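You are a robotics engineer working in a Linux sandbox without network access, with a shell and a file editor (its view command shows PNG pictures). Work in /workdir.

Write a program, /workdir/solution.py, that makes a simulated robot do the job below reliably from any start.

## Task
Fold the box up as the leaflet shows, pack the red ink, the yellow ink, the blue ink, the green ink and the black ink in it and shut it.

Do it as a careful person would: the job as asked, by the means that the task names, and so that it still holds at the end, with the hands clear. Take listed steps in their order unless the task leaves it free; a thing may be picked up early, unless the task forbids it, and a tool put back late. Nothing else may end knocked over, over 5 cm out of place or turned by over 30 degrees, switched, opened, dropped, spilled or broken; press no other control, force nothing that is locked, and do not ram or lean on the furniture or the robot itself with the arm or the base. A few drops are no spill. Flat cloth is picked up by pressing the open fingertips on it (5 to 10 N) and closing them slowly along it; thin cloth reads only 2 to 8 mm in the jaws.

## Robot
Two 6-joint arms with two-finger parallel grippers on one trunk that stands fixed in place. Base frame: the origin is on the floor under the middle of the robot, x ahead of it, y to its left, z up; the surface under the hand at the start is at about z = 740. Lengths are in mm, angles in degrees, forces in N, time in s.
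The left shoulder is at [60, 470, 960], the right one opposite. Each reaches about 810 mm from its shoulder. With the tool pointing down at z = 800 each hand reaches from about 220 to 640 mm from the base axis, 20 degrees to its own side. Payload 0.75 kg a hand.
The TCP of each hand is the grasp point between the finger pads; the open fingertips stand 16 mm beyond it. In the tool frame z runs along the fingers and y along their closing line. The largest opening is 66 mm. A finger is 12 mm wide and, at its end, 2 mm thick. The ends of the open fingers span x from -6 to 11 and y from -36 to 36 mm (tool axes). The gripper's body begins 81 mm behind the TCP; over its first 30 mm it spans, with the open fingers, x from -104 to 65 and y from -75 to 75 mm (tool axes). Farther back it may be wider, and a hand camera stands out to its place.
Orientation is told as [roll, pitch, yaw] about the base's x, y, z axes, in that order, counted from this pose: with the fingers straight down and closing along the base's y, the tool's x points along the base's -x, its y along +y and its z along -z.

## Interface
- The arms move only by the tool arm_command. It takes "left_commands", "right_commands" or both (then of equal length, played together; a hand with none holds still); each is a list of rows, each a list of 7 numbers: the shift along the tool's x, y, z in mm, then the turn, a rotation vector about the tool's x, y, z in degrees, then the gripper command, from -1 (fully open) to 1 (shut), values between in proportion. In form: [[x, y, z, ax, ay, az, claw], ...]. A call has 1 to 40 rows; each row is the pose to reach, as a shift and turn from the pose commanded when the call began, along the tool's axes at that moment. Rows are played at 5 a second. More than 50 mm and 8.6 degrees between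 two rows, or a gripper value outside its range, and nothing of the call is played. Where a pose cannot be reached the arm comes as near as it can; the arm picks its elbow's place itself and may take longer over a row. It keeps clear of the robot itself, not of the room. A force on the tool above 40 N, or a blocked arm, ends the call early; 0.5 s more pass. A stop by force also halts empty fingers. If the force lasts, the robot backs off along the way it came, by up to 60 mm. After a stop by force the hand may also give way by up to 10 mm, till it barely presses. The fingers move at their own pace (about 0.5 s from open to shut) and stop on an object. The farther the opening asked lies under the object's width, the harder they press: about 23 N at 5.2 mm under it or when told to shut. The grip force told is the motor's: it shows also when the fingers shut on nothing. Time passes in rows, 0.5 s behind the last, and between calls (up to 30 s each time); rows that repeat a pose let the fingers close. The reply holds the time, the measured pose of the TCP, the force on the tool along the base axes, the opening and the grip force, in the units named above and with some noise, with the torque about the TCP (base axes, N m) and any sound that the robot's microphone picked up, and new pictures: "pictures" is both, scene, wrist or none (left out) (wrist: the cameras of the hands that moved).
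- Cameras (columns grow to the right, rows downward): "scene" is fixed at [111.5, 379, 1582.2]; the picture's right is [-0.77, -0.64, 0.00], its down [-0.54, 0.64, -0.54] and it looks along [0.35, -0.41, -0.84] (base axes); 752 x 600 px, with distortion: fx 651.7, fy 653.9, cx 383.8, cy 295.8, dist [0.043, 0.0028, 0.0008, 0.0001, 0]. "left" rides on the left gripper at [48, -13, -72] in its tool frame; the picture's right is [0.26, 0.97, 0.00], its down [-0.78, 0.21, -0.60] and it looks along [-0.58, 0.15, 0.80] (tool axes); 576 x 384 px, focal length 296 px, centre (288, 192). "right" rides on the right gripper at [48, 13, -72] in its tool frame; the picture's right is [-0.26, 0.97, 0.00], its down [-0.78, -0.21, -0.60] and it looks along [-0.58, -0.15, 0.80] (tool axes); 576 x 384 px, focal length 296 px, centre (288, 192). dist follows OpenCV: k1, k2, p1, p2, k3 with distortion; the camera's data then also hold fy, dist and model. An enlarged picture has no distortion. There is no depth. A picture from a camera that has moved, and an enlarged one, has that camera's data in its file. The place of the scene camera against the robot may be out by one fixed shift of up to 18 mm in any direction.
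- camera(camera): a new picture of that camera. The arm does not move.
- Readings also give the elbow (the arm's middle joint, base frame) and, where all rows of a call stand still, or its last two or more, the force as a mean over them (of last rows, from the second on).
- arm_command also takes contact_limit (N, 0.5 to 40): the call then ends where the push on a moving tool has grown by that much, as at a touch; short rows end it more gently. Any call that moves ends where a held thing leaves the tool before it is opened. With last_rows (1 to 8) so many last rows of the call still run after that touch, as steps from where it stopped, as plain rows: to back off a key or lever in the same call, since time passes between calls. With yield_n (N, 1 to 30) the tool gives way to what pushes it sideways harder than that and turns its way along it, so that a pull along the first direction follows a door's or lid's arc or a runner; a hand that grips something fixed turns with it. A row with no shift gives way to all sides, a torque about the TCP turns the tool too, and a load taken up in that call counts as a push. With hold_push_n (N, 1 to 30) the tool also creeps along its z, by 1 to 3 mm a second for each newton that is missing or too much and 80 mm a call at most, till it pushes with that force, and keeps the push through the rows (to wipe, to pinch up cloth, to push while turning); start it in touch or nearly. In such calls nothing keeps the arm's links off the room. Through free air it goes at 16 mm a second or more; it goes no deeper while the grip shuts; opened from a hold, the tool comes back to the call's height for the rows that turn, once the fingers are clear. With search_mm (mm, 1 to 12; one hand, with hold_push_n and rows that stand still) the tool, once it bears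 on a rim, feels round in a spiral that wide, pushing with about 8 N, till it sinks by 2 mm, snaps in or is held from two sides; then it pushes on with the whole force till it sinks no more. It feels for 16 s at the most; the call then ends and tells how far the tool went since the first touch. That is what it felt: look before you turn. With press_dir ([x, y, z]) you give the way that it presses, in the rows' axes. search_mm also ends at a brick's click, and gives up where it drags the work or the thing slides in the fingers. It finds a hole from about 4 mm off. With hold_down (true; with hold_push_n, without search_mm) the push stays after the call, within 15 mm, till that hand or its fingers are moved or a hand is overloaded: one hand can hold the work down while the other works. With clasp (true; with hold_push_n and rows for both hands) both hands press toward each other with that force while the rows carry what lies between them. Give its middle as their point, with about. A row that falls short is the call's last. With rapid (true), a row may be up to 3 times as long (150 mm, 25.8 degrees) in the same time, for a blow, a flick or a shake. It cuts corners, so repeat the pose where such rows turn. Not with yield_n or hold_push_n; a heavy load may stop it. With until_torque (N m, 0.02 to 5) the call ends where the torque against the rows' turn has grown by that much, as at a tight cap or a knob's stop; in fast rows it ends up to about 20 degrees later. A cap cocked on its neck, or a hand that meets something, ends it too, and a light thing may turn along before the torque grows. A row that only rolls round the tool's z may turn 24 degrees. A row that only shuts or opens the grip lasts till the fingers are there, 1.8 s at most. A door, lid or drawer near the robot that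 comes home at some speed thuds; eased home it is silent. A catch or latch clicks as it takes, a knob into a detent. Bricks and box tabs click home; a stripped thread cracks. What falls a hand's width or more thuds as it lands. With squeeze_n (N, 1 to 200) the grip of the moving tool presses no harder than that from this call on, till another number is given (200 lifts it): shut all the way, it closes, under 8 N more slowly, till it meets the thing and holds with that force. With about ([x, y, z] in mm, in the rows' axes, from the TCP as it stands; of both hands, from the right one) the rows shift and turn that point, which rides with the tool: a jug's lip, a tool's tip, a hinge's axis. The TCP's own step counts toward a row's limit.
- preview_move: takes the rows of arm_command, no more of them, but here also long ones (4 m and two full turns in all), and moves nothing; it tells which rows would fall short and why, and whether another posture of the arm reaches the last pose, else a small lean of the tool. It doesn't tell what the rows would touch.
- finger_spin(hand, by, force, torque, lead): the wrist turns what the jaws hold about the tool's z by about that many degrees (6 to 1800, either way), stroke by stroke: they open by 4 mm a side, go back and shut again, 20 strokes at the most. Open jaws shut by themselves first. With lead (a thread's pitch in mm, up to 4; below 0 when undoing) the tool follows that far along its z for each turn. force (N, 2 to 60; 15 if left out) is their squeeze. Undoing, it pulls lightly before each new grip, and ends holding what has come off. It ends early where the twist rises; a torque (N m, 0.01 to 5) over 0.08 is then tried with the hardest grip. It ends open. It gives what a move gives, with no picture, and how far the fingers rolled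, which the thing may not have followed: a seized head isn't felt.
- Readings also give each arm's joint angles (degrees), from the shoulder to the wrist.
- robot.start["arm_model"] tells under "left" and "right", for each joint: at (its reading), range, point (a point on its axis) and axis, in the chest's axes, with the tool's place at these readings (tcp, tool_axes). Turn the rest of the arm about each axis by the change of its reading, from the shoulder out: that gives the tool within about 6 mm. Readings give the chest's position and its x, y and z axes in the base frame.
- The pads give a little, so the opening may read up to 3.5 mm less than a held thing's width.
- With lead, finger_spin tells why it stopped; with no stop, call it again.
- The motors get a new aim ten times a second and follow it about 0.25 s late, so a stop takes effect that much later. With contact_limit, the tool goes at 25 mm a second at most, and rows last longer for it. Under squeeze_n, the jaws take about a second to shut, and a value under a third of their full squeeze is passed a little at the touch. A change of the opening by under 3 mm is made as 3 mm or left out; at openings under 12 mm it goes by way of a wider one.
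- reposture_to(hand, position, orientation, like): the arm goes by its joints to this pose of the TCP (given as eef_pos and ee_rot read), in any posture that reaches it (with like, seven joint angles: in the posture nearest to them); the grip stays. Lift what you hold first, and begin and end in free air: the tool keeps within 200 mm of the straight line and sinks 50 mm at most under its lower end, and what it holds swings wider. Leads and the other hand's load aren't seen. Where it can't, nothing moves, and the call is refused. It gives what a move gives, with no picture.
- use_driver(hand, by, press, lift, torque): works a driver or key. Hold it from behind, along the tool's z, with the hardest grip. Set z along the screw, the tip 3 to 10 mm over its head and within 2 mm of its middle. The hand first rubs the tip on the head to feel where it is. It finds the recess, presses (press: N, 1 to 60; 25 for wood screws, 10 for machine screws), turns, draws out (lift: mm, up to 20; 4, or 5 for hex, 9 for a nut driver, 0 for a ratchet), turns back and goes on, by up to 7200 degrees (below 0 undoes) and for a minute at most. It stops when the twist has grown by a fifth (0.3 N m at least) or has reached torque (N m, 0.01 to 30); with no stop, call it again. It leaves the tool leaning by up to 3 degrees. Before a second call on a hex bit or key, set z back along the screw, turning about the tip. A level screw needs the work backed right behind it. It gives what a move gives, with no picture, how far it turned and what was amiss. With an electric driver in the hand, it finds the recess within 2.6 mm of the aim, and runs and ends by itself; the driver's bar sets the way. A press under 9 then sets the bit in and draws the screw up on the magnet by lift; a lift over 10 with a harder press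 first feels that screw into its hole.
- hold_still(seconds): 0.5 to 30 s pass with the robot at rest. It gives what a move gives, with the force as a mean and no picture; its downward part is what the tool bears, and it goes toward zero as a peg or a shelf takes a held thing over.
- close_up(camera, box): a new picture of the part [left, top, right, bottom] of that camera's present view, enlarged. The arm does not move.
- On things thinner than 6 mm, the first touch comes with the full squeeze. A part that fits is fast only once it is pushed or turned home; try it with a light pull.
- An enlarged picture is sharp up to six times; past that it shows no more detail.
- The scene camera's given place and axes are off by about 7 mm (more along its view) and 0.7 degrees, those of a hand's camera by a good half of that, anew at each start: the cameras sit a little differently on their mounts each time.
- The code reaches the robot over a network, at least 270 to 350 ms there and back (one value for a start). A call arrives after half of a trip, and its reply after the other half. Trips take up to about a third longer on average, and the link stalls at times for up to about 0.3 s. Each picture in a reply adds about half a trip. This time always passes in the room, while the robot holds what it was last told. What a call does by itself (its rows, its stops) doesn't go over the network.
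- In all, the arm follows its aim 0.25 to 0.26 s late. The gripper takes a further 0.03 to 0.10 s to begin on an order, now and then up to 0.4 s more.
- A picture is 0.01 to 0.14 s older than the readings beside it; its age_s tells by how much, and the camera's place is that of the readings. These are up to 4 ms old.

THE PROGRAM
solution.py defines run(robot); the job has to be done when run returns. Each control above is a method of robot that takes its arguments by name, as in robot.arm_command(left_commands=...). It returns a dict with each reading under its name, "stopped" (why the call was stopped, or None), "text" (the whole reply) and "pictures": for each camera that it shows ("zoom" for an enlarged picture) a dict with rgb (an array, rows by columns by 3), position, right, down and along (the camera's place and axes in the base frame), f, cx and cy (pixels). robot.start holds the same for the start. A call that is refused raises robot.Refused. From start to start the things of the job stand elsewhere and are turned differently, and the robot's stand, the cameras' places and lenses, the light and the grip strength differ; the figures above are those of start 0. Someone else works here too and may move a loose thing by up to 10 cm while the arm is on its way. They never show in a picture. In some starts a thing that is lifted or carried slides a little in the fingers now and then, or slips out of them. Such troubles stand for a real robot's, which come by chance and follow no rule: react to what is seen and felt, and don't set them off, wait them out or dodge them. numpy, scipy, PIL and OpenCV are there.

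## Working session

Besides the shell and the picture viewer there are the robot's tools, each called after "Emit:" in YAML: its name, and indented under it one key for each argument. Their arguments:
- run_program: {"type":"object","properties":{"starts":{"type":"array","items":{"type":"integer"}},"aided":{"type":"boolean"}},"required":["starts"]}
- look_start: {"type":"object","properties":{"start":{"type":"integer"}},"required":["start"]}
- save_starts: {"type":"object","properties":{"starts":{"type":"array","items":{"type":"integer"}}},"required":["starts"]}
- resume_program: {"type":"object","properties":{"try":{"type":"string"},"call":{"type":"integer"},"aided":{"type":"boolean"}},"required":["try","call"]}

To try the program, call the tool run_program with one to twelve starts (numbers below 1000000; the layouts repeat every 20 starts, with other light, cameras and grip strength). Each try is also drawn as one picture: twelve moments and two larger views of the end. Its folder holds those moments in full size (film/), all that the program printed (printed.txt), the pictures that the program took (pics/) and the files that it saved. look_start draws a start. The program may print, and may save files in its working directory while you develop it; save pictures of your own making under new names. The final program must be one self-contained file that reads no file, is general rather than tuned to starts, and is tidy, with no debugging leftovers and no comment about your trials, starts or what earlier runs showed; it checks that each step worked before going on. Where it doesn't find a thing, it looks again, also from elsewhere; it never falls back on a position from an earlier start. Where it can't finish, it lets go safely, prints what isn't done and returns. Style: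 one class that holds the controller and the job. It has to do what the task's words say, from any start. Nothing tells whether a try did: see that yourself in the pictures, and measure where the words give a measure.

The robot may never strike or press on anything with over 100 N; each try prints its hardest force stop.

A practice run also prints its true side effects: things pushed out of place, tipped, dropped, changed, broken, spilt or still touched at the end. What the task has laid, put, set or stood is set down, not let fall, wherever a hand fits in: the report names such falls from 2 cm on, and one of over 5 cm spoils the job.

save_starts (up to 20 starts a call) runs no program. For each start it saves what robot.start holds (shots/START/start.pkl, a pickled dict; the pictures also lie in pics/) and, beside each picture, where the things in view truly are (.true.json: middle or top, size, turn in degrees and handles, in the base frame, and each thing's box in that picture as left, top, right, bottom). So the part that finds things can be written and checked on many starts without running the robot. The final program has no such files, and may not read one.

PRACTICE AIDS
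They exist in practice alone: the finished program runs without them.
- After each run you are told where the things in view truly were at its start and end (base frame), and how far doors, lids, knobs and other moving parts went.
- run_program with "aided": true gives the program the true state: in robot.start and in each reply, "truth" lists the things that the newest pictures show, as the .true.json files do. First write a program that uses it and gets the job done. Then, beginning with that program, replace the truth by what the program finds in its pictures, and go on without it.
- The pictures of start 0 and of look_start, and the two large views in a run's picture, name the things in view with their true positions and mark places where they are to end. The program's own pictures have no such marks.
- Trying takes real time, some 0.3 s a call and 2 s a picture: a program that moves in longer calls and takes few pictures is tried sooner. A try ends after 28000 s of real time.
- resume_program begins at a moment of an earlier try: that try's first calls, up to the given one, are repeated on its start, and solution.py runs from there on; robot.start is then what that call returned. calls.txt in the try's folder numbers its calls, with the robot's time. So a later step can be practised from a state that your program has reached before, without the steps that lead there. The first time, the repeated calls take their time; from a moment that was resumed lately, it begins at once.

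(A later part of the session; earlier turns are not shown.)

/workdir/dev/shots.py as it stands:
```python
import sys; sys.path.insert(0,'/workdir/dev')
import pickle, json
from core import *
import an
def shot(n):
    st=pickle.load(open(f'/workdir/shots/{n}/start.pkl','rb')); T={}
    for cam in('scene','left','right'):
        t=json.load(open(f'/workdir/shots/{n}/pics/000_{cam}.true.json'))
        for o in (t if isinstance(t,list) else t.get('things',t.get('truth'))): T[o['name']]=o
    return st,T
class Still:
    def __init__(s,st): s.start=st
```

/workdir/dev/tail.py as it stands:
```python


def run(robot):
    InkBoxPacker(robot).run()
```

```bash
cd /workdir; cat dev/parts/60_fold* dev/parts/65_lid*
```

```text
    # ---------------------------------------------------------------- folding the tray

    def scoop(self, hand, name, station, width, attitude, top, pry, setting, sway=0.0):
        """Pries a flat panel off the table with one finger, bends it past its place and lets the crease set."""
        _, origin, way, _ = PANELS[name]
        frame = pose(np.column_stack([[*way, 0], np.cross(UP, [*way, 0]), UP]), [*np.where(np.abs(way) > 0, origin, station), 0])
        lever, radius = 2.0 + 150.0 / width, width - 15

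        def point(x, z, push=0.0, lift=0.0):
            leaning = turn(frame[:3, 1], sway * ramp(z, 60.0, 85.0))
            return self.at(pose(leaning, apply(frame, [x, 0, z])) @ attitude, FULL_OPEN, frame[:3, :3] @ [-push, 0, lift])

        def arc(distance, angle, inward=0.0, onward=0.0):
            c, s = np.cos(np.radians(angle)), np.sin(np.radians(angle))
            return point(distance * c, low + distance * s, inward * c + onward * s, onward * c - inward * s)

        self.travel(hand, point(width + 14, 50).pose, FULL_OPEN)
        self.check_box()
        self.move(hand, point(width + 9, 8), point(width + 9, 0, lift=-2), step=9)
        low = (inverse(self.box) @ self.where(hand) @ inverse(attitude))[2, 3]
        self.trace(hand, "down", frame, attitude)
        if self.angles.get(name, 0.0) < 12:
            self.move(hand, point(width + 9, low, 2, -3), point(width - 1, low, 4, -3), point(width - 1, low, 13, -3), step=3)
            self.trace(hand, "in", frame, attitude)
            self.move(hand, *[arc(width - 1, a, 13, min(lever, 0.5 * a)) for a in np.linspace(0, pry, int(pry / 2.2))], step=6)
            self.trace(hand, "pried", frame, attitude)
            self.wait(1.5)
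            self.move(hand, arc(width, pry - 2), arc(width + 10, pry - 6), point(width + 8, 8), point(width + 8, low + 1), step=9)
            self.trace(hand, "popped", frame, attitude)
        self.move(hand, point(width - 4, low + 1, 1), point(width - 5, low + 1, 4), step=5)
        self.trace(hand, "under", frame, attitude)
        self.move(hand, *[arc(np.interp(a, [0, 50], [width - 6, radius]), a, np.interp(a, [30, 70, 105, 130], [5, 0, 0, 4]),
                              lever * np.interp(a, [70, 130], [1, 1.6])) for a in np.linspace(7, top, int(top / 7))], step=12)
        self.trace(hand, "top", frame, attitude)
        self.wait(setting)
        self.move(hand, *[arc(radius, a) for a in np.linspace(top, 90, 5)], point(0.8 * radius, radius + 4), point(0.9 * radius, radius + 37), step=14)
        self.move(hand, self.rise(hand, 130))
        self.find_box(name)

    def fold_side(self, side):
        """Stands a side up with the right hand while the left holds the floor down."""
        name = SIDES[side] + " side"
        if self.holding["left"] == (15, -50) and not self.lies_at(name):
            self.slide(["left"], self.station(name), 13.0)
            self.find_box()
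        self.bring(name)
        if not self.holding["left"]:
            self.stand_by()
        self.hold("left", (15, -50), facing(100, 53, 90), (7 * side, 0, -22))
        if side < 0:
            self.scoop("right", name, 30, 48.3, scooping((-1, 0), 15, 0, -1), 146, 26, 15)
        else:
            self.scoop("right", name, 52, 48.3, scooping((1, 0), 12, 3, -1, 15), 145, 26, 15)

    def hold_for_ears(self, side):
        spot = (-30, -160) if side > 0 else (45, -160)
        self.bring("near side" if side > 0 else "far ears")
        if self.holding["left"] != spot:
            self.stand_by()
        self.hold("left", spot, facing(80, 50, -90), (0, 0, -16))

    def fold_ear(self, side, end):
        """Sweeps an ear round into the box with a fingertip of the right hand, low down, and lets the crease set."""
        wall, ear = SIDES[side] + " side", f"{SIDES[side]} {ENDS[end]} ear"
        finger, opening, top = 1 if side < 0 < end else -1, 34.0, 140.0

        def point(angle, push=0.0, gap=0.0, lift=0.0):
            panel = panel_poses({wall: np.interp(angle, [0, 70], [min(self.angles[wall], 82), 76]), ear: angle})[ear]
            facing_panel = panel_poses({wall: 80.0, ear: np.clip(angle, 15, 125)})[ear]
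            attitude = pose(facing_panel[:3, :3]) @ aim([0, 0, 0], [-side, 0, 0.1], [0, 0, finger]) @ shift(y=finger * opening / 2)
            return self.at(shift(*apply(panel, [side * (104.0 + lift), end * 112.0, -gap - 1.0])) @ attitude, opening, push * panel[:3, 2])

        self.hold_for_ears(side)
        self.travel("right", point(0, gap=20, lift=60).pose, opening, 110)
        self.check_box()
        self.move("right", point(0, gap=20, lift=50), point(0, gap=18, lift=5), point(0, gap=2), *[point(a, 3) for a in np.linspace(10, 40, 4)], step=10)
        self.move("right", *[point(a, 3) for a in np.linspace(50, top, 10)], step=12)
        self.trace("right", "ear")
        self.wait(SETTING_TIME)
        self.move("right", *[point(a) for a in np.linspace(top - 15, 85, 4)], point(85, gap=14), point(85, gap=14, lift=60), step=16)
        self.move("right", self.rise("right", 130))
        self.find_box(ear, wall)

    def nudge_side(self, side):
        """Pushes a side upright, so that it comes to rest as high as its crease lets it."""
        attitude = scooping((side, 0), 12, 0, -1)
        self.hold_for_ears(side)
        self.travel("right", self.box @ shift(side * 128, 0, 36) @ attitude, FULL_OPEN)
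        self.move("right", self.at(shift(side * 91, 0, 36) @ attitude, None, (-3 * side, 0, 0)), step=8)
        self.trace("right", "nudged")
        self.wait(2)
        self.move("right", self.at(shift(side * 115, 0, 36) @ attitude), self.rise("right", 120), step=12)
        self.find_box(SIDES[side] + " side")

    def raise_front(self):
        """Scoops the front wall up with the left hand while the right holds the floor down."""
        if self.angles.get("front wall", 0.0) < 5:
            self.bring("front wall")
        if self.holding["right"] != (0, 20):
            self.travel("left", self.box @ shift(0, -200, 130) @ facing(90, 60), FULL_OPEN)
        self.hold("right", (0, 20), facing(270, 48, 90), (0, -5, -18))
        self.scoop("left", "front wall", 0, 101.7, scooping((0, -1), 17, 0, -1), 88, 36, SETTING_TIME, 18)

    def straddle(self, y, z, opening, lean=0.0, force=(0.0, 0.0, 0.0)):
        """A waypoint for the left hand astride the front wall, from the place of its inner fingertip."""
        return self.at(shift(48, y, z) @ scooping((0, -1), lean, 0, -1, 0, opening) @ shift(y=opening), opening, force)

    def jaws(self, wall, top, inner, lean, opening, push, gap=0.0):
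        """A waypoint with the left hand's inner fingertip on the inner wall, for the three creases' angles."""
        panel = panel_poses({"front wall": wall, "wall top": top, "inner wall": inner})["inner wall"]
        return self.straddle(*apply(panel, [0, -157.0, -gap])[1:], opening, lean, push * panel[:3, 2])

    def roll_front(self):
        """Rolls the front wall over the ears between the left hand's fingers and wipes it down till its tabs click."""
        roll = ("front wall", "wall top", "inner wall")
        if self.holding["right"] != (0, 20):
            self.travel("left", self.box @ shift(0, -200, 150) @ facing(90, 60), FULL_OPEN)
        self.hold("right", (0, 20), facing(270, 48, 90), (0, 0, -12))
        if not self.lies_at("roll"):
            self.slide(["right"], self.station("roll"))
        self.lean_on("right", (0, -4, -18))
        wall, top, inner = [self.angles.get(name, 0.0) for name in roll] if self.angles["front wall"] < 80 else (82.0, 68.0, 10.0)
        first = (wall, top, inner, np.interp(top + inner, [0, 40], [40, 28]), 30, 0, 6)
        self.travel("left", shift(y=40) @ self.jaws(*first).pose, 30, 140)
        self.check_box()
        self.move("left", self.jaws(*first), step=8)
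        if top < 25:
            self.move("left", *[self.jaws(*w) for w in BENDING if w[0] > wall + 4], step=6)
            self.trace("left", "bent")
            self.wait(4)
            self.move("left", *[self.jaws(*w) for w in EASING], step=10)
            self.trace("left", "eased")
            top = inner = 0.0
        self.move("left", *[self.jaws(*w) for w in ROLLING if w[1] + w[2] > top + inner or w[0] > 82], step=6)
        self.trace("left", "rolled")
        attitude, self.holding["right"] = facing(275, 48, 90), (0, 62)
        self.move("right", self.target("right"), *[self.at(shift(0, y, z) @ attitude) for y, z in ((40, 15), (62, 12), (62, 5))],
                  self.at(shift(0, 62, 5) @ attitude, None, (0, 0, -9)), step=10)
        self.wipe_tabs_home()
        self.let_go("left")
        self.let_go("right")
        self.find_box(*roll[:1 if self.clicks else 3])
        if self.angles["front wall"] < 80:
            self.clicks, self.set_creases = 0, set()

    def wipe_tabs_home(self):
        """Pinches the rolled wall and wipes its inner side down, harder each time, till both tabs have clicked."""
        self.holding["left"], grasp = "wall", [self.straddle(*w) for w in PINCHING]
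        for _ in range(4):
            with suppress(Stopped):
                self.move("left", *grasp, step=5)
                self.lean_on("right", (0, 0, -3))
                self.wait(1)
                self.trace("left", "pinched")
                for force in (10, 16, 22):
                    if self.clicks < 2:
                        self.move("left", self.straddle(-67, 5, 2, 0, (0, -5, -force)))
                        self.wait(1)
                        self.trace("left", f"wiped {force}")
            if self.clicks < 2:
                self.move("left", self.straddle(-67, 5, 2), self.straddle(-58, 7, 20), self.straddle(-58, 14, 20), step=5)
            if self.clicks >= 2:
                return
            grasp = [self.straddle(-66, 14, 2)]

    # ---------------------------------------------------------------- folding the lid

    def carry_box(self, goal, tilt=0.0):
        """The waypoint at which the left hand, pinching the front wall, has the box at this pose, tipped forward by `tilt`."""
        return Waypoint(goal @ hinge([0, -73, 0], 0, tilt) @ self.wall_grip, None, (0.0, 0.0, -5.0))

    def hold_tray(self):
        """Pinches the front wall with the left hand and draws the box to the station for the lid."""
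        if self.holding["left"] != "wall":
            if self.angles.get("back wall", 0.0) < 15:
                self.stand_by()
            grip = self.straddle(-57, 10, 24).pose
            self.travel("left", self.raised("left", grip, 75), 24)
            self.check_box()
            self.move("left", self.straddle(-57, 58, 24), self.straddle(-57, 10, 24), step=10)
            self.holding["left"] = "wall"
            self.move("left", *[self.straddle(-67.5, 10, 0)] * 3, step=5)
            if not 4.0 < self.reading["left_opening"] < 15.0:
                raise GiveUp("the left hand has missed the front wall")
            self.find_box()
        self.wall_grip = inverse(self.box) @ self.target("left")
        if not self.lies_at("lid", 8.0):
            self.move("left", self.carry_box(self.station("lid")), step=8)
            self.box = self.station("lid")
            self.find_box()
            self.wall_grip = inverse(self.box) @ self.target("left")
        self.move("left", self.carry_box(self.box))

    def raise_lid(self):
        """Tips the tray so that the lid leaves the table, and sweeps the lid up from below."""
        def hook(angle, radius=200.0):
            c, s = np.cos(np.radians(angle)), np.sin(np.radians(angle))
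            return self.at(shift(0, 71.5 + radius * c, radius * s) @ facing(270, np.interp(angle, [15, 100], [38, 72]), 0), 0.0)

        self.hold_tray()
        start = self.angles.get("back wall", 0.0)
        self.travel("right", self.box @ shift(0, 325, 40) @ facing(270, 38, 0), 0.0, 120 + 2 * start)
        if start < 15:
            self.move("left", self.carry_box(self.box, 19), step=6)
        self.move("right", self.at(shift(0, 310, 14) @ facing(270, 38, 0)), hook(4, 190), hook(12, 195), step=12)
        self.trace("right", "under")
        self.play({"left": self.plan("left", [self.carry_box(self.box)], 6), "right": self.plan("right", [hook(a) for a in (16, 20, 25)], 8)})
        radius = 200.0 if self.angles.get("flap", 0.0) < 20 else 165.0
        self.move("right", *[hook(a, radius) for a in np.linspace(32, 100, 11)])
        self.trace("right", "100")
        self.wait(SETTING_TIME)
        self.move("right", *[hook(a, radius) for a in np.linspace(92, 45, 7)], hook(42, 260))
        self.angles.setdefault("lid", -1.0)
        self.find_box("back wall")

    def on_panel(self, name, angles, point, along, opening):
        """A waypoint with the fingers on either face of a panel, for the creases' angles."""
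        panel = panel_poses({**self.angles, **angles})[name]
        return self.at(panel @ aim([*point, CARD / 2], [*along, 0], UP), opening)

    def pinch_panel(self, name, point):
        """Takes a panel of the raised lid between the right hand's fingers, coming from beyond the flap."""
        self.hold_tray()
        self.swing("right", point(self.angles.get(name, 0.0), 44, -80 if "wing" in name else -45).pose, 44)
        self.check_box()
        start = self.angles.get(name, 0.0)
        self.move("right", point(start, 44, -20), point(start, 44), step=14)
        self.grip("right", 0, 4)
        self.trace("right", "gripped")
        return start

    def fold_wing(self, side):
        """Pinches a wing of the raised lid and turns it about its crease."""
        name, top = SIDES[side] + " wing", 156.0

        def point(angle, opening, depth=19.0):
            lean = np.radians(30.0 * angle / top)
            way = np.array([-side * np.sin(lean), -np.cos(lean)])
            wall = self.angles["back wall"] + (side < 0) * np.interp(angle, [85, top], [0, 18])
            return self.on_panel(name, {name: angle, "back wall": wall}, [side * 110, 220] + (depth - 19.0) * way, way, opening)

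        start = self.pinch_panel(name, point)
        self.move("right", *[point(a, 0) for a in np.linspace(10, top, 15) if a > start])
        self.trace("right", "top")
        self.wait(SETTING_TIME + 5)
        self.move("right", *[point(a, 0) for a in np.linspace(top - 10, 90, 5)])
        self.move("right", point(90, 20), point(90, 20), point(90, 20, -80), step=16)
        self.angles[name] = 85.0
        self.find_box("back wall", name)

    def fold_flap(self):
        """Pinches the flap and turns it about its crease while the lid sinks back."""
        top = 125.0

        def point(angle, opening, depth=20.0, wall=None):
            if wall is None:
                wall = np.interp(angle, [self.angles.get("flap", 0.0), top], [self.angles["back wall"], 18.0])
            return self.on_panel("flap", {"flap": angle, "back wall": wall}, [0, 294 - depth], [0, -1], opening)

        start = self.pinch_panel("flap", point)
        self.move("right", *[point(a, 0) for a in np.linspace(10, top, 13) if a > start])
        self.trace("right", "top")
        self.wait(SETTING_TIME + 5)
        self.move("right", *[point(a, 0, wall=w) for a, w in np.linspace((top - 10, 22), (72, 45), 5)])
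        self.move("right", point(72, 24, wall=45), point(72, 24, wall=45), point(72, 24, -40, 45), step=16)
        self.angles["flap"] = 70.0
        self.find_box("back wall", "flap")
```

```bash
cd /workdir; cat dev/parts/70_pack* dev/parts/75_shut* dev/parts/90_job*
```

```text
    # ---------------------------------------------------------------- moving the inks

    def pot_grips(self, hand, spot, tree, opening):
        """For each lean of the hand, the roomiest pose that holds a pot standing on `spot`, and its room."""
        shape, grips = hand_shape(opening), {}
        outward = np.degrees(np.arctan2(*(spot - self.shoulder[hand])[1::-1]))
        for lean in (0, 10, 20, 30, 35, 40, 45, 50):
            for swivel in range(-90, 91, 10):
                grip = shift(*spot + 7 * UP) @ facing(outward + swivel, 90 - lean)
                if self.at_ease(hand, grip) and self.at_ease(hand, shift(z=65) @ grip):
                    room = clearance(tree, grip, shape, 10.0) - 0.02 * abs(swivel) - 0.06 * lean
                    if room > grips.get(lean, (-9,))[0]:
                        grips[lean] = room, grip
        return grips

    def plan_carry(self, colour, goal, hands):
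        """The room, the hand and the two poses that are best for taking a pot to a goal; None if no hand reaches both."""
        tree, options = self.obstacles(colour), []
        for hand in hands:
            take, put = self.pot_grips(hand, self.inks[colour], tree, 56.0), self.pot_grips(hand, goal, tree, 50.0)
            options += [(min(take[lean][0], put[lean][0]) - 3.0 * (hand == "right"), hand, take[lean][1], put[lean][1]) for lean in take if lean in put]
        return max(options, key=lambda option: option[0], default=None)

    def has_pot(self, hand):
        return 30.0 < self.reading[hand + "_opening"] < 47.0

    def set_down(self, hand, put):
        self.move(hand, shift(z=18) @ put, step=14)
        self.move(hand, put, step=7)
        self.grip(hand, 50, 3)
        self.move(hand, shift(z=30) @ put, self.rise(hand, 75), step=14)

    def look_at_pot(self, hand, colour, grip):
        """Looks at a pot from above its grip, and from elsewhere if it is not there. Tells how far it was from its known place."""
        known = self.inks[colour]
        self.travel(hand, self.raised(hand, grip @ shift(z=-75), 75), FULL_OPEN, 95)
        self.wait(0.5)
        if colour not in self.note_inks([self.hand_view(hand)]):
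            self.survey_inks([colour])
            return np.inf
        return np.linalg.norm(self.inks[colour] - known)

    def carry(self, colour, goal, hands=HANDS):
        """Takes a pot to a goal, low over the table."""
        for _ in range(3):
            plan = self.plan_carry(colour, goal, hands)
            if plan is None:
                raise OutOfReach(f"no hand reaches both the {colour} ink and its place")
            _, hand, take, put = plan
            self.log("carry", colour, hand, round(plan[0], 1), take[:3, 3], put[:3, 3], take[:3, 2])
            self.park(OTHER[hand])
            if self.look_at_pot(hand, colour, take) < 10.0:
                break
        else:
            raise GiveUp(f"the {colour} ink is not where it was seen")
        take[:2, 3] = self.inks[colour][:2]
        high = HIGH_CARRY if self.in_box(goal) or self.in_box(take[:3, 3]) else LOW_CARRY
        over = lambda m, z: pose(m[:3, :3], [*m[:2, 3], self.table + 7 + z])
        opening = FULL_OPEN if clearance(self.obstacles(colour), take, hand_shape(FULL_OPEN), 9.0) > 6.0 else 55.0
        self.move(hand, Waypoint(over(take, high), opening), over(take, 30), take, step=12)
        self.grip(hand, 0, 5)
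        self.trace(hand, "took")
        try:
            if not self.has_pot(hand):
                raise GiveUp(f"the {colour} ink was missed")
            way = max(np.linalg.norm(put[:2, 3] - take[:2, 3]), 1.0)
            self.move(hand, over(take, LOW_CARRY), step=12)
            self.glide(hand, [over(blend(take, put, max(0.0, 1 - left / way)), z)[:3, 3] for left, z in ((190.0, LOW_CARRY), (150.0, high))], over(put, high))
            if not self.has_pot(hand):
                raise GiveUp(f"the {colour} ink has slipped")
            self.set_down(hand, put)
        except GiveUp:
            if self.has_pot(hand):
                self.move(hand, self.rise(hand, 7 + high), over(take, high), step=14)
                self.set_down(hand, take)
            raise
        self.inks[colour] = goal
        self.look_at_pot(hand, colour, put)

    def room_map(self):
        """For each place on the table map, how far a pot there would stand from where the box and the fingers must go."""
        def distance(shapes):
            zone = np.ones(TABLE_MAP.shape[:2], np.uint8)
            for box, outline in shapes:
                cells = (apply(box, np.c_[outline, 0 * outline[:, 0]]) - TABLE_MAP[0, 0])[:, 1::-1] / MAP_STEP
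                cv2.fillPoly(zone, [np.round(cells).astype(np.int32)], 0)
            return MAP_STEP * cv2.distanceTransform(zone, cv2.DIST_L2, 5) - POT_RADIUS

        outlines = {"near side": np.maximum(OUTLINE, [-112, -999]), "roll": PANELS["floor"][3], "lid": PANELS["floor"][3]}
        stations = [(self.station(name), outlines.get(name, OUTLINE)) for name in STATIONS]
        return np.minimum(distance(stations) - 24.0, distance([(blend(self.box, stations[0][0], s), OUTLINE) for s in np.linspace(0, 1, 9)]) - 3.0)

    def in_the_way(self, colour):
        """Whether a pot stands where the box is to be folded."""
        row, column = np.clip((self.inks[colour] - TABLE_MAP[0, 0])[:2] / MAP_STEP, 0, np.array(self.bare.shape) - 1).astype(int)
        return self.room_map()[row, column] < 0

    def put_aside(self, colour):
        """Moves a pot to a bare place on the table, out of the way."""
        free = (cv2.distanceTransform(self.bare, cv2.DIST_L2, 5) * MAP_STEP > POT_RADIUS + 9) & (self.room_map() > 6)
        places = TABLE_MAP[free & (TABLE_MAP[..., 0] > 240) & (TABLE_MAP[..., 0] < 590) & (TABLE_MAP[..., 1] > 0)] + self.table * UP
        spacing = cKDTree([spot for other, spot in self.inks.items() if other != colour]).query(places)[0]
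        cost = np.linalg.norm(places - self.inks[colour], axis=1) + 0.3 * np.abs(places[:, 1] - 110) + 8.0 * np.maximum(72 - spacing, 0)
        cost[spacing < 50] = np.inf
        while np.isfinite(cost).any():
            place = places[cost.argmin()]
            if self.plan_carry(colour, place, HANDS):
                return self.carry(colour, place)
            cost[np.linalg.norm(places - place, axis=1) < 40] = np.inf
        raise GiveUp(f"there is no free place for the {colour} ink")

    def seat(self, colour):
        """The place in the box nearest to a pot's own at which it clears the pots that are in."""
        own = np.array([*SEATS[INKS.index(colour)], CARD])
        places = block((-56, -34, CARD), (56, 40, CARD), 2.0)
        cost = np.linalg.norm(places - own, axis=1)
        for other in self.packed:
            cost += 4.0 * np.maximum(2 * POT_RADIUS + 6 - np.linalg.norm(apply(self.box, places) - self.inks[other], axis=1), 0)
        return apply(self.box, places[cost.argmin()])

    def pack(self, colour):
        """Puts a pot on its seat in the box."""
        if self.holding["left"]:
            self.park("right")
            self.hold_tray()
            self.let_go("left")
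            self.travel("left", self.box @ shift(0, -70, 130) @ facing(90, 65), FULL_OPEN)
        before = self.box
        self.find_box()
        self.inks.update({other: apply(self.box @ inverse(before), self.inks[other]) for other in self.packed})
        seat = self.seat(colour)
        self.carry(colour, seat)
        self.log("packed", colour, self.inks[colour] - seat)
        if np.linalg.norm(self.inks[colour] - seat) < (10.0 if len(self.packed) < 4 else 20.0):
            self.packed.add(colour)

    # ---------------------------------------------------------------- shutting

    def behind_lid(self, wall, lid, gap=0.0, push=0.0, stance=None):
        """A waypoint with the right hand's upper fingertip behind the lid; a stance gives its distance from the crease, its dip and opening."""
        radius, dip, opening = stance or [np.interp(wall + lid, [42, 96, 154], row) for row in ((116, 75, 48), (22, 35, 47), (36, 60, 64))]
        panel = panel_poses({"back wall": wall, "lid": lid})["lid"]
        tip = apply(panel, [0, 119.5 + radius, -gap - 1.0])
        return self.at(shift(*tip) @ facing(270, dip, 90) @ shift(y=-opening / 2), opening, push * panel[:3, 2])

    def in_front(self, y, z, push=0.0):
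        """A waypoint with the left hand's fingertips side by side, pointing at the box's front."""
        return self.at(shift(0, y, z) @ facing(90, 36, 0), 50.0, (0, push, 0))

    def lid_slope(self):
        """How far the lid has turned from lying flat on the table; 180 is shut."""
        return self.angles.get("back wall", 0.0) + self.angles.get("lid", 0.0)

    def set_ajar(self):
        """Pushes the back wall upright and the lid most of the way over with the right hand, while the left backs the box."""
        wall, lid = self.angles["back wall"], min(self.angles["lid"], 56.0)
        stance = (25, 35, 36) if lid > 25 else None
        start = self.behind_lid(wall, lid, 25 if stance else 16, stance=stance or (170, 22, 36))
        self.travel("left", self.in_front(-115, 60).pose, 50.0)
        self.park("right")
        self.travel("right", start.pose, start.opening)
        self.check_box()
        if self.lid_slope() < 150:
            self.move("left", self.in_front(-88, 38), self.in_front(-76.5, 38), step=10)
        self.move("right", self.behind_lid(wall, lid, 10, 0, stance), self.behind_lid(min(wall + 6, 88), lid, 0, 0, stance), step=12)
        upright = max(lid, 8.0)
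        self.move("right", *[self.behind_lid(*w, 0, 0, stance) for w in np.linspace((min(wall + 12, 88), lid), (88, upright), 8)], step=16)
        self.trace("right", "up")
        self.move("right", *[self.behind_lid(88, a, 0, 3) for a in np.linspace(upright, 65, 6)[1:]], step=8)
        self.trace("right", "ajar")
        self.angles.update({"back wall": 87.0, "lid": max(self.lid_slope() - 87.0, 63.0)})

    def lift_flap(self):
        """Lifts a flap that hangs outside the front wall, and the lid with it, on the left hand's lower finger."""
        def spatula(y, z):
            return self.at(shift(0, y, z) @ facing(90, 24, -90) @ shift(y=-FULL_OPEN / 2), FULL_OPEN)

        self.travel("left", spatula(-125, 50).pose, FULL_OPEN)
        self.move("left", spatula(-112, 22), spatula(-80, 22), step=12)
        self.move("left", spatula(-77, 30), spatula(-76, 56), spatula(-70, 82), step=5)
        self.trace("left", "lifted")
        self.wait(2)
        self.move("left", spatula(-125, 82), step=12)
        self.travel("left", self.in_front(-115, 70).pose, 50.0)
        self.find_box("lid", "flap")

    def tuck_flap(self):
        """Bends the flap of the ajar lid in with the left hand and follows it down behind the front wall. Tells whether it went in."""
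        def on_flap(lid, flap, gap=0.0, push=0.0):
            _, y, z = apply(panel_poses({"back wall": 87.0, "lid": lid, "flap": flap})["flap"], [0, 284.0, -gap - 2.0])
            return self.in_front(y, max(z, 57.0), push)

        lid, flap = self.lid_slope() - 87.0, np.clip(self.angles["flap"], 50, 80)
        self.move("left", self.in_front(-105, 55), self.in_front(-110, 90), on_flap(lid, flap, 16), on_flap(lid, flap, 2), step=14)
        self.trace("left", "at flap")
        self.move("left", on_flap(lid + 1, 90, 0, 4), on_flap(lid + 3, 112, 0, 5), step=4)
        self.trace("left", "bent")
        for y, z, lower in ((-53, 68, 70), (-57, 55, 79)):
            z = min(z, self.target("left")[2, 3] - self.table)
            self.play({"left": self.plan("left", [self.in_front(y, z, 4)], 4), "right": self.plan("right", [self.behind_lid(88, lower, 0, 3)], 4)})
            self.trace("left", f"tuck {lower}")
        height = self.where("left")[2, 3] - self.table
        self.move("left", self.in_front(-105, 88), step=10)
        self.trace("left", "off")
        self.angles.update({"back wall": 87.0, "lid": 80.0, "flap": 90.0})
        self.find_box("flap")
        return height < 65.0 and self.angles["flap"] > 72.0

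    def shut(self):
        """Sets the lid ajar, tucks its flap in and presses it down."""
        if not self.lies_at("lid", 35.0) and self.lid_slope() < 125:
            self.hold_tray()
        self.set_ajar()
        self.find_box()
        for _ in range(3):
            if self.lid_slope() > 160:
                self.lift_flap()
            if self.tuck_flap():
                break
            self.move("right", self.behind_lid(88, 62), step=6)
            self.angles["flap"] = 65.0
            self.find_box("lid", "flap")
        else:
            raise GiveUp("the flap does not go in")
        self.move("right", self.behind_lid(88, 90, 0, 9), step=4)
        self.trace("right", "down")
        self.wait(5)
        self.move("right", *[self.behind_lid(88, 90, gap, 0, (48, 47, FULL_OPEN)) for gap in (0, 0, 15)], self.rise("right", 140))
        self.move("left", self.in_front(-130, 130))
        self.wait(3)
        self.angles.update({"back wall": 88.0, "lid": 92.0, "flap": 88.0})
        self.find_box("lid")
        if self.lid_slope() < 160:
            self.wait(5)
            self.angles.update({"back wall": 52.0, "lid": 52.0, "flap": 60.0})
            self.find_box("back wall", "lid")

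    # ---------------------------------------------------------------- the job

    def open_steps(self):
        """The steps that are still to do, in the leaflet's order: what each is, and the method and arguments that do it."""
        angle = lambda name: self.angles.get(name, 0.0)
        if not self.set_creases:
            if angle("front wall") < 10:
                yield from ((f"put the {colour} ink aside", self.put_aside, colour) for colour in INKS if self.in_the_way(colour))
                yield from ((f"stand the {SIDES[side]} side up", self.fold_side, side) for side in (-1, 1) if angle(SIDES[side] + " side") < 60)
                for side in (1, -1):
                    yield from ((f"fold the {SIDES[side]} {ENDS[end]} ear in", self.fold_ear, side, end)
                                for end in (side, -side) if angle(f"{SIDES[side]} {ENDS[end]} ear") < 70)
                    if angle(SIDES[side] + " side") < 77:
                        yield f"straighten the {SIDES[side]} side", self.nudge_side, side
            if angle("front wall") < 33:
                yield "raise the front wall", self.raise_front
            yield "roll the front wall in till it clicks", self.roll_front
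        if angle("lid") < 25:
            wings = [side for side in (1, -1) if angle(SIDES[side] + " wing") < 72]
            if angle("back wall") < (36 if wings else 20):
                yield "raise the back wall", self.raise_lid
            yield from ((f"fold the {SIDES[side]} wing in", self.fold_wing, side) for side in wings)
            if angle("flap") < 55:
                yield "fold the flap", self.fold_flap
        yield from ((f"pack the {colour} ink", self.pack, colour) for colour in INKS if colour not in self.packed)
        if self.lid_slope() < 174:
            yield "shut the lid", self.shut

    def free_hands(self):
        """Opens both hands a little and lifts them off whatever they touch."""
        for hand in HANDS:
            for opening in (26.0, 45.0, FULL_OPEN):
                try:
                    self.move(hand, self.target(hand))
                    self.grip(hand, max(opening, self.opening[hand], self.reading[hand + "_opening"] + 8), 4)
                    self.move(hand, self.rise(hand, 150), step=12)
                    self.anchor(hand)
                    break
                except (GiveUp, self.robot.Refused):
                    continue
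            self.holding[hand] = None

    def take_stock(self):
        """Finds the box, its creases and the pots again after a step went wrong."""
        self.free_hands()
        for hand in HANDS:
            self.park(hand)
        loose = [name for name in CREASES if name in self.angles and name not in self.set_creases]
        for hand, y in (("left", -170), ("right", 200)):
            self.travel(hand, self.within_reach(hand, self.box @ shift(0, y, 245) @ facing(90 * np.sign(-y), 80)), FULL_OPEN)
        self.find_box(*loose)
        self.note_inks([self.hand_view("left"), self.scene_view()])

    def work(self):
        for hand in HANDS:
            self.anchor(hand)
            self.park(hand)
        self.calibrate()
        self.find_leaflet(self.scene_view())
        self.survey_inks()
        self.carry_on()

    def carry_on(self):
        tries, troubled = Counter(), False
        while True:
            what, method, *arguments = ("find the box again", self.take_stock) if troubled else next(self.open_steps(), (None, None))
            if what is None:
                return
            tries[what] += 1
            if tries[what] > (25 if troubled else 5):
                raise GiveUp(f"could not {what}")
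            self.begin(what)
            try:
                method(*arguments)
                troubled = False
            except (GiveUp, self.robot.Refused) as trouble:
                print(f"Trying to {what}: {trouble}")
                troubled = True

    def run(self):
        try:
            self.work()
        except (GiveUp, self.robot.Refused) as reason:
            left = [step[0] for step in self.open_steps()] if len(self.inks) == len(INKS) else ["the whole job"]
            print(f"Stopped: {reason}. Not done: {'; '.join(left)}.")
        self.free_hands()
        for hand in HANDS:
            with suppress(GiveUp, self.robot.Refused):
                self.park(hand)
```

```bash
cd /workdir; cat dev/parts/20_cam*; cat pr cmp dev/lg.py dev/ed.py dev/build.py; for i in 1 2 3 4 6 7 8 9 10 14 15 16; do echo "--- $i: $(grep -c . runs/052_start$i/printed.txt) lines"; grep -E "Trying|Stopped|END|   !" runs/052_start$i/printed.txt | cut -c1-170; done
```

```text
    # ---------------------------------------------------------------- cameras

    @staticmethod
    def camera_pose(picture):
        u, _, v = np.linalg.svd(np.column_stack([picture["right"], picture["down"], picture["along"]]))
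        return pose(u @ v, picture["position"])

    @staticmethod
    def project(view, points, camera=None):
        """Pixels and depths of points in a view."""
        p = apply(inverse(view["pose"] if camera is None else camera), points)
        depth = np.maximum(p[..., 2], 1.0)
        x, y = p[..., 0] / depth, p[..., 1] / depth
        if "dist" in view:
            k1, k2, p1, p2, k3 = view["dist"]
            r = np.minimum(x * x + y * y, 1.0)
            scale = 1 + r * (k1 + r * (k2 + r * k3))
            x, y = x * scale + 2 * p1 * x * y + p2 * (r + 2 * x * x), y * scale + p1 * (r + 2 * y * y) + 2 * p2 * x * y
        return np.stack([view["cx"] + view["f"] * x, view["cy"] + view.get("fy", view["f"]) * y], -1), p[..., 2]

    @staticmethod
    def sample(image, pixels, order=1):
        return map_coordinates(image, [pixels[..., 1] - 0.5, pixels[..., 0] - 0.5], order=order, mode="nearest")

    @staticmethod
    def lookup(image, pixels):
        """All channels of an image at pixels, given as an array of rows of points."""
        if not pixels.size:
            return np.zeros(pixels.shape[:-1] + image.shape[2:], np.float32)
        return cv2.remap(image, np.clip(pixels - 0.5, -9, 9000).astype(np.float32), None, cv2.INTER_LINEAR, borderValue=(0, 0, 1, 0))

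    def develop(self, camera, view):
        """Balances a picture's colours on the green table and marks card, table and robot in it."""
        level = np.log(gaussian_filter(view["rgb"].astype(np.float32), (0.8, 0.8, 0)) + 6.0)
        tint = level - level[..., 1:2]
        green = (tint[..., 0] < -0.06) & (tint[..., 0] > -0.35) & (np.abs(tint[..., 2] + 0.12) < 0.2) & (level[..., 1] > 4.5)
        if green.mean() > self.balance[camera][0]:
            self.balance[camera] = green.mean(), (np.median(tint[green], 0) - TABLE_TINT).astype(np.float32)
        view["level"] = level = level - self.balance[camera][1]
        red, blue, light = level[..., 0] - level[..., 1], level[..., 2] - level[..., 1], level.mean(2)
        robot = (light < 4.45) & (blue > -0.22) & (red > -0.08) | (light < 3.55)
        robot = cv2.morphologyEx(robot.astype(np.uint8), cv2.MORPH_OPEN, np.ones((7, 7)))
        if camera in HANDS:
            for side in (-1, 1):
                corners = [(x, side * (view["opening"] / 2 + y), -back) for back in (0, 72)
                           for x in (-4.8 - 0.35 * back, 4.8 + 0.3 * back) for y in (0.09 * back, 2.7 + 0.31 * back)]
                pixels = self.project(view, corners, inverse(self.tool[camera]) @ self.mount[camera])[0]
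                cv2.fillConvexPoly(robot, cv2.convexHull(pixels.astype(np.int32)), 1)
        robot = cv2.dilate(robot, np.ones((5, 5)))
        card = ramp(red, -0.08, 0.1) * ramp(blue, -0.05, -0.11) * (1 - robot)
        table = ramp(red, -0.06, -0.1) * (light > 3.9) * (1 - robot)
        view["clues"] = np.dstack([card, light, robot, table]).astype(np.float32)
        return view

    def hand_view(self, hand):
        """A picture from a hand at rest, with the camera's calibrated pose."""
        reply = self.robot.camera(camera=hand)
        if hand + "_eef_pos" in reply:
            self.note(reply)
        q = self.read_joints(hand)
        return self.develop(hand, dict(reply["pictures"][hand], hand=hand, joints=q, opening=self.reading[hand + "_opening"],
                                       pose=self.links(hand, q + self.offset[hand])[2] @ self.mount[hand]))

    def scene_view(self, points=None):
        """The scene camera's picture, enlarged to the given points if there are any."""
        if points is None:
            return self.develop("scene", dict(self.robot.camera(camera="scene")["pictures"]["scene"], pose=self.scene_pose))
        pixels, _ = self.project(self.scene, points, self.scene_pose)
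        low = np.clip(pixels.min(0), 0, [700, 550]).astype(int)
        high = np.clip(pixels.max(0), low + 50, [752, 600]).astype(int)
        reply = self.robot.close_up(camera="scene", box=[*map(int, low), *map(int, high)])
        return self.develop("scene", dict(reply["pictures"]["zoom"], pose=self.scene_pose))

    def in_picture(self, view, pixels, depth):
        rows, columns = view["rgb"].shape[:2]
        return (depth > 20) & np.all((pixels > 3) & (pixels < [columns - 3, rows - 3]), -1)
#!/bin/bash
r=${1%_*}; s=${1#*_}; [ "$r" = "$1" ] && s='*'
d=$(ls -d /workdir/runs/$(printf %03d $r)_start$s | head -1); grep -v '^\.\.\.\.' $d/printed.txt | grep -v '^$' | cut -c1-${2:-200}
#!/bin/bash
# cmp RUN 'step regex' 'line regex'
for d in /workdir/runs/$(printf %03d $1)_start*; do s=${d##*start}; awk -v s=$s -v a="$2" -v b="$3" '/^==/{p=($0~a); next} p&&$0~b{sub(/^ +/,""); print s": "$0}' $d/printed.txt | cut -c1-${4:-150}; done
import sys,glob,pickle; sys.path.insert(0,'/workdir/dev')
from core import *
import shots
np.set_printoptions(precision=0,suppress=True,linewidth=200)
def folder(r): 
    a,b=r.split('_'); return glob.glob(f'/workdir/runs/{int(a):03d}_start{b}')[0]
def load(r): return pickle.load(open(folder(r)+'/log.pkl','rb'))
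def job(e):
    j=InkBoxPacker.__new__(InkBoxPacker); j.__dict__.update(pickle.loads(e['state'])); j.reading=e; return j
def show(r,a,b):
    for e in load(r)[0]:
        if a<=e['n']<=b and 'state' in e and 'left_eef_pos' in e and e['call'] not in('camera','close_up'):
            j=job(e); s=f"{e['n']} {e['call'][:4]}"
            for h in HANDS: s+=f" | {(inverse(j.box)@j.where(h))[:3,3]} aim{(inverse(j.box)@j.target(h))[:3,3]} F{j.box[:3,:3].T@e[h+'_force']} op{e[h+'_opening']:.0f}/{e[h+'_finger_force']:.0f}"
            print(s.replace('. ',' ').replace('.]',']').replace('  ',' '))
def pics(r): return sorted(glob.glob(folder(r)+'/pics/*.png'))
def sheet(files,cols=3,w=560,out='/workdir/v.png'):
    ims=[cv2.imread(f) if isinstance(f,str) else f for f in files]; ims=[cv2.resize(i,(w,int(i.shape[0]*w/i.shape[1])),interpolation=cv2.INTER_AREA) for i in ims]; h=max(i.shape[0] for i in ims)
    ims=[cv2.copyMakeBorder(i,0,h-i.shape[0],0,0,0) for i in ims]
    for i,f in zip(ims,files):
        if isinstance(f,str): cv2.putText(i,f.split('/')[-1][:-4],(5,18),0,.6,(0,0,255),2)
    ims+=[0*ims[0]]*(-len(ims)%cols); cv2.imwrite(out,np.vstack([np.hstack(ims[i:i+cols]) for i in range(0,len(ims),cols)]))
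def picmap(r):
    P=[f for f in pics(r) if not f.split('/')[-1].startswith('000')]; m={}
    for e in load(r)[0][1:]:
        for c,p in e['pictures'].items(): m[e['n']]=P[p['index']]
    return m
if __name__=='__main__':
    if sys.argv[1]=='p': m=picmap(sys.argv[2]); sheet([m[n] for n in m if any(a<=n<=b for a,b in eval(sys.argv[3]))],int(sys.argv[4]) if len(sys.argv)>4 else 3,int(sys.argv[5]) if len(sys.argv)>5 else 480)
    else: show(sys.argv[1],int(sys.argv[2]),int(sys.argv[3]))
def sub(p,a,b):
    import glob
    p=glob.glob('/workdir/dev/parts/'+p+'*')[0] if not p.endswith('.py') or p[0].isdigit() else '/workdir/dev/'+p
    s=open(p).read(); assert s.count(a)>=1,(p,a); open(p,'w').write(s.replace(a,b))
def between(p,a,b,new):
    import glob
    p=glob.glob('/workdir/dev/parts/'+p+'*')[0]
    s=open(p).read(); i=s.index(a); k=s.index(b,i+1) if b else len(s); open(p,'w').write(s[:i]+new+s[k:])
"""build.py [final | dev | EXP.py [RUNDIR CKNAME]]"""
import sys,glob,pickle,os,re
os.chdir('/workdir/dev')
core=''.join(open(f).read() for f in sorted(glob.glob('parts/*.py')))
open('core.py','w').write(core)
if len(sys.argv)>1 and sys.argv[1]=='final':
    lines=[l for l in core.split('\n') if not re.match(r'\s*self\.(trace|log|log_box|begin|ck)\(',l)]
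    open('../solution.py','w').write('\n'.join(lines)+open('tail.py').read())
elif len(sys.argv)>1:
    res=None
    if len(sys.argv)>2:
        r,st=(sys.argv[2].split('_')+['*'])[:2]
        d=sorted(glob.glob(f'/workdir/runs/{int(r):03d}_start{st}'))[0]; name=sys.argv[3]
        if os.path.exists(f'{d}/ck_{name}.pkl'): res=open(f'{d}/ck_{name}.pkl','rb').read()
        else:
            _,D,_=pickle.load(open(f'{d}/ck_end.pkl','rb')); L=pickle.load(open(d+'/log.pkl','rb'))[0]; n=int(name); T={}
            for e in L:
                if e['n']<=n:
                    for t in e.get('truth') or []: T[t['name']]=dict(t,n=e['n'])
                    if 'left_eef_pos' in e: D['reading']={k:v for k,v in e.items() if k not in('pictures','truth','state')}
                    if 'state' in e: D.update(pickle.loads(e['state']))
            res=pickle.dumps((n,D,T))
        print('resume',os.path.basename(d),'call',pickle.loads(res)[0])
    open('../solution.py','w').write(core+open('harness.py').read()+f'\nRESUME={res!r}\n'+('' if sys.argv[1]=='dev' else open(sys.argv[1]).read()))
--- 1: 166 lines
Trying to fold the far front ear in: the right hand cannot reach [468. -96. 813.]
Trying to fold the far front ear in: the right hand cannot reach [469. -93. 813.]
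Trying to fold the far front ear in: the right hand cannot reach [471. -90. 813.]
Trying to fold the far front ear in: the right hand cannot reach [473. -88. 813.]
   ! 578 ['heard: click, click']
Trying to pack the red ink: the red ink is not where it was seen
END t1469 729
--- 2: 188 lines
Trying to fold the far front ear in: the right hand cannot reach [467. -94. 813.]
Trying to fold the far front ear in: the right hand cannot reach [468. -91. 813.]
Trying to fold the far front ear in: the right hand cannot reach [469. -88. 813.]
Trying to fold the far front ear in: the right hand cannot reach [470. -86. 813.]
   ! 582 ['heard: click, click']
END t1584 822
--- 3: 100 lines
   ! 241 ['left hand out of reach, approached as far as the arm can: row 7 (row 7: joint 2 at its end (1 is at the should']
Trying to stand the near side up: a row fell short
Trying to fold the far front ear in: the right hand cannot reach [469. -97. 812.]
Trying to fold the far front ear in: the right hand cannot reach [470. -93. 812.]
Trying to fold the far front ear in: the right hand cannot reach [472. -91. 812.]
Trying to fold the far front ear in: the right hand cannot reach [474. -89. 812.]
END t981 518
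--- 4: 201 lines
Trying to fold the far front ear in: the right hand cannot reach [469. -94. 813.]
Trying to fold the far front ear in: the right hand cannot reach [470. -93. 813.]
Trying to fold the far front ear in: the right hand cannot reach [471. -91. 813.]
Trying to fold the far front ear in: the right hand cannot reach [473. -88. 813.]
   ! 823 ['stopped in row 6 (left hand): the force on the tool passed its limit at 40 N (the readings are from after the ']
   ! 887 ['stopped in row 2 (left hand): the force on the tool passed its limit at 44 N (the readings are from after the ']
   ! 892 ['stopped in row 2 (left hand): the force on the tool passed its limit at 44 N (the readings are from after the ']
   ! 897 ['stopped in row 2 (left hand): the force on the tool passed its limit at 47 N (the readings are from after the ']
Stopped: could not raise the front wall. Not done: raise the front wall; roll the front wall in till it clicks; raise the back wall; fold the near wing in; fold the far w
END t1820 989
--- 6: 175 lines
Trying to fold the far front ear in: the right hand cannot reach [470. -94. 813.]
Trying to fold the far front ear in: the right hand cannot reach [471. -92. 813.]
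Trying to fold the far front ear in: the right hand cannot reach [473. -90. 813.]
Trying to fold the far front ear in: the right hand cannot reach [474. -87. 813.]
   ! 488 ['heard: click, click']
END t1400 728
--- 7: 174 lines
Trying to fold the far front ear in: the right hand cannot reach [469. -94. 813.]
Trying to fold the far front ear in: the right hand cannot reach [471. -92. 813.]
Trying to fold the far front ear in: the right hand cannot reach [472. -89. 813.]
Trying to fold the far front ear in: the right hand cannot reach [474. -86. 813.]
   ! 743 ['heard: click, click']
Trying to pack the yellow ink: no hand reaches both the yellow ink and its place
END t1585 855
--- 8: 204 lines
Trying to fold the far front ear in: the right hand cannot reach [470. -93. 813.]
Trying to fold the far front ear in: the right hand cannot reach [472. -91. 813.]
Trying to fold the far front ear in: the right hand cannot reach [474. -90. 813.]
Trying to fold the far front ear in: the right hand cannot reach [475. -87. 813.]
   ! 587 ['heard: click, click']
END t1668 826
--- 9: 183 lines
Trying to fold the far front ear in: the right hand cannot reach [474. -89. 812.]
Trying to fold the far front ear in: the right hand cannot reach [475. -87. 812.]
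   ! 790 ['stopped in row 5 (left hand): the held thing left the tool; the commanded pose is now the measured one']
Trying to roll the front wall in till it clicks: stopped in row 5 (left hand): the held thing left the tool; the commanded pose is now the measured one
Trying to find the box again: the box is not seen well enough
Trying to find the box again: the box is not seen well enough
END t1532 826
--- 10: 58 lines
Stopped: could not straighten the near side. Not done: straighten the near side; fold the far front ear in; fold the far back ear in; raise the front wall; roll the front
END t492 250
--- 14: 180 lines
Trying to fold the far front ear in: the right hand cannot reach [468. -94. 813.]
Trying to fold the far front ear in: the right hand cannot reach [469. -93. 813.]
Trying to fold the far front ear in: the right hand cannot reach [471. -90. 813.]
Trying to fold the far front ear in: the right hand cannot reach [473. -88. 813.]
   ! 549 ['heard: click, click']
END t1549 789
--- 15: 154 lines
Trying to fold the far front ear in: the right hand cannot reach [469. -96. 813.]
Trying to fold the far front ear in: the right hand cannot reach [471. -94. 813.]
Trying to fold the far front ear in: the right hand cannot reach [474. -92. 813.]
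Trying to fold the far front ear in: the right hand cannot reach [476. -89. 813.]
   ! 562 ['heard: click, click']
Trying to pack the red ink: the red ink was missed
END t1339 659
--- 16: 76 lines
   ! 169 ['stopped in row 6 (right hand): the force on the tool passed its limit at 42 N (the readings are from after the']
Trying to stand the near side up: stopped in row 6 (right hand): the force on the tool passed its limit at 42 N (the readings are from after the stop); the commanded pose
Stopped: could not stand the near side up. Not done: stand the near side up; fold the near back ear in; fold the near front ear in; straighten the near side; fold the far
END t628 286
```

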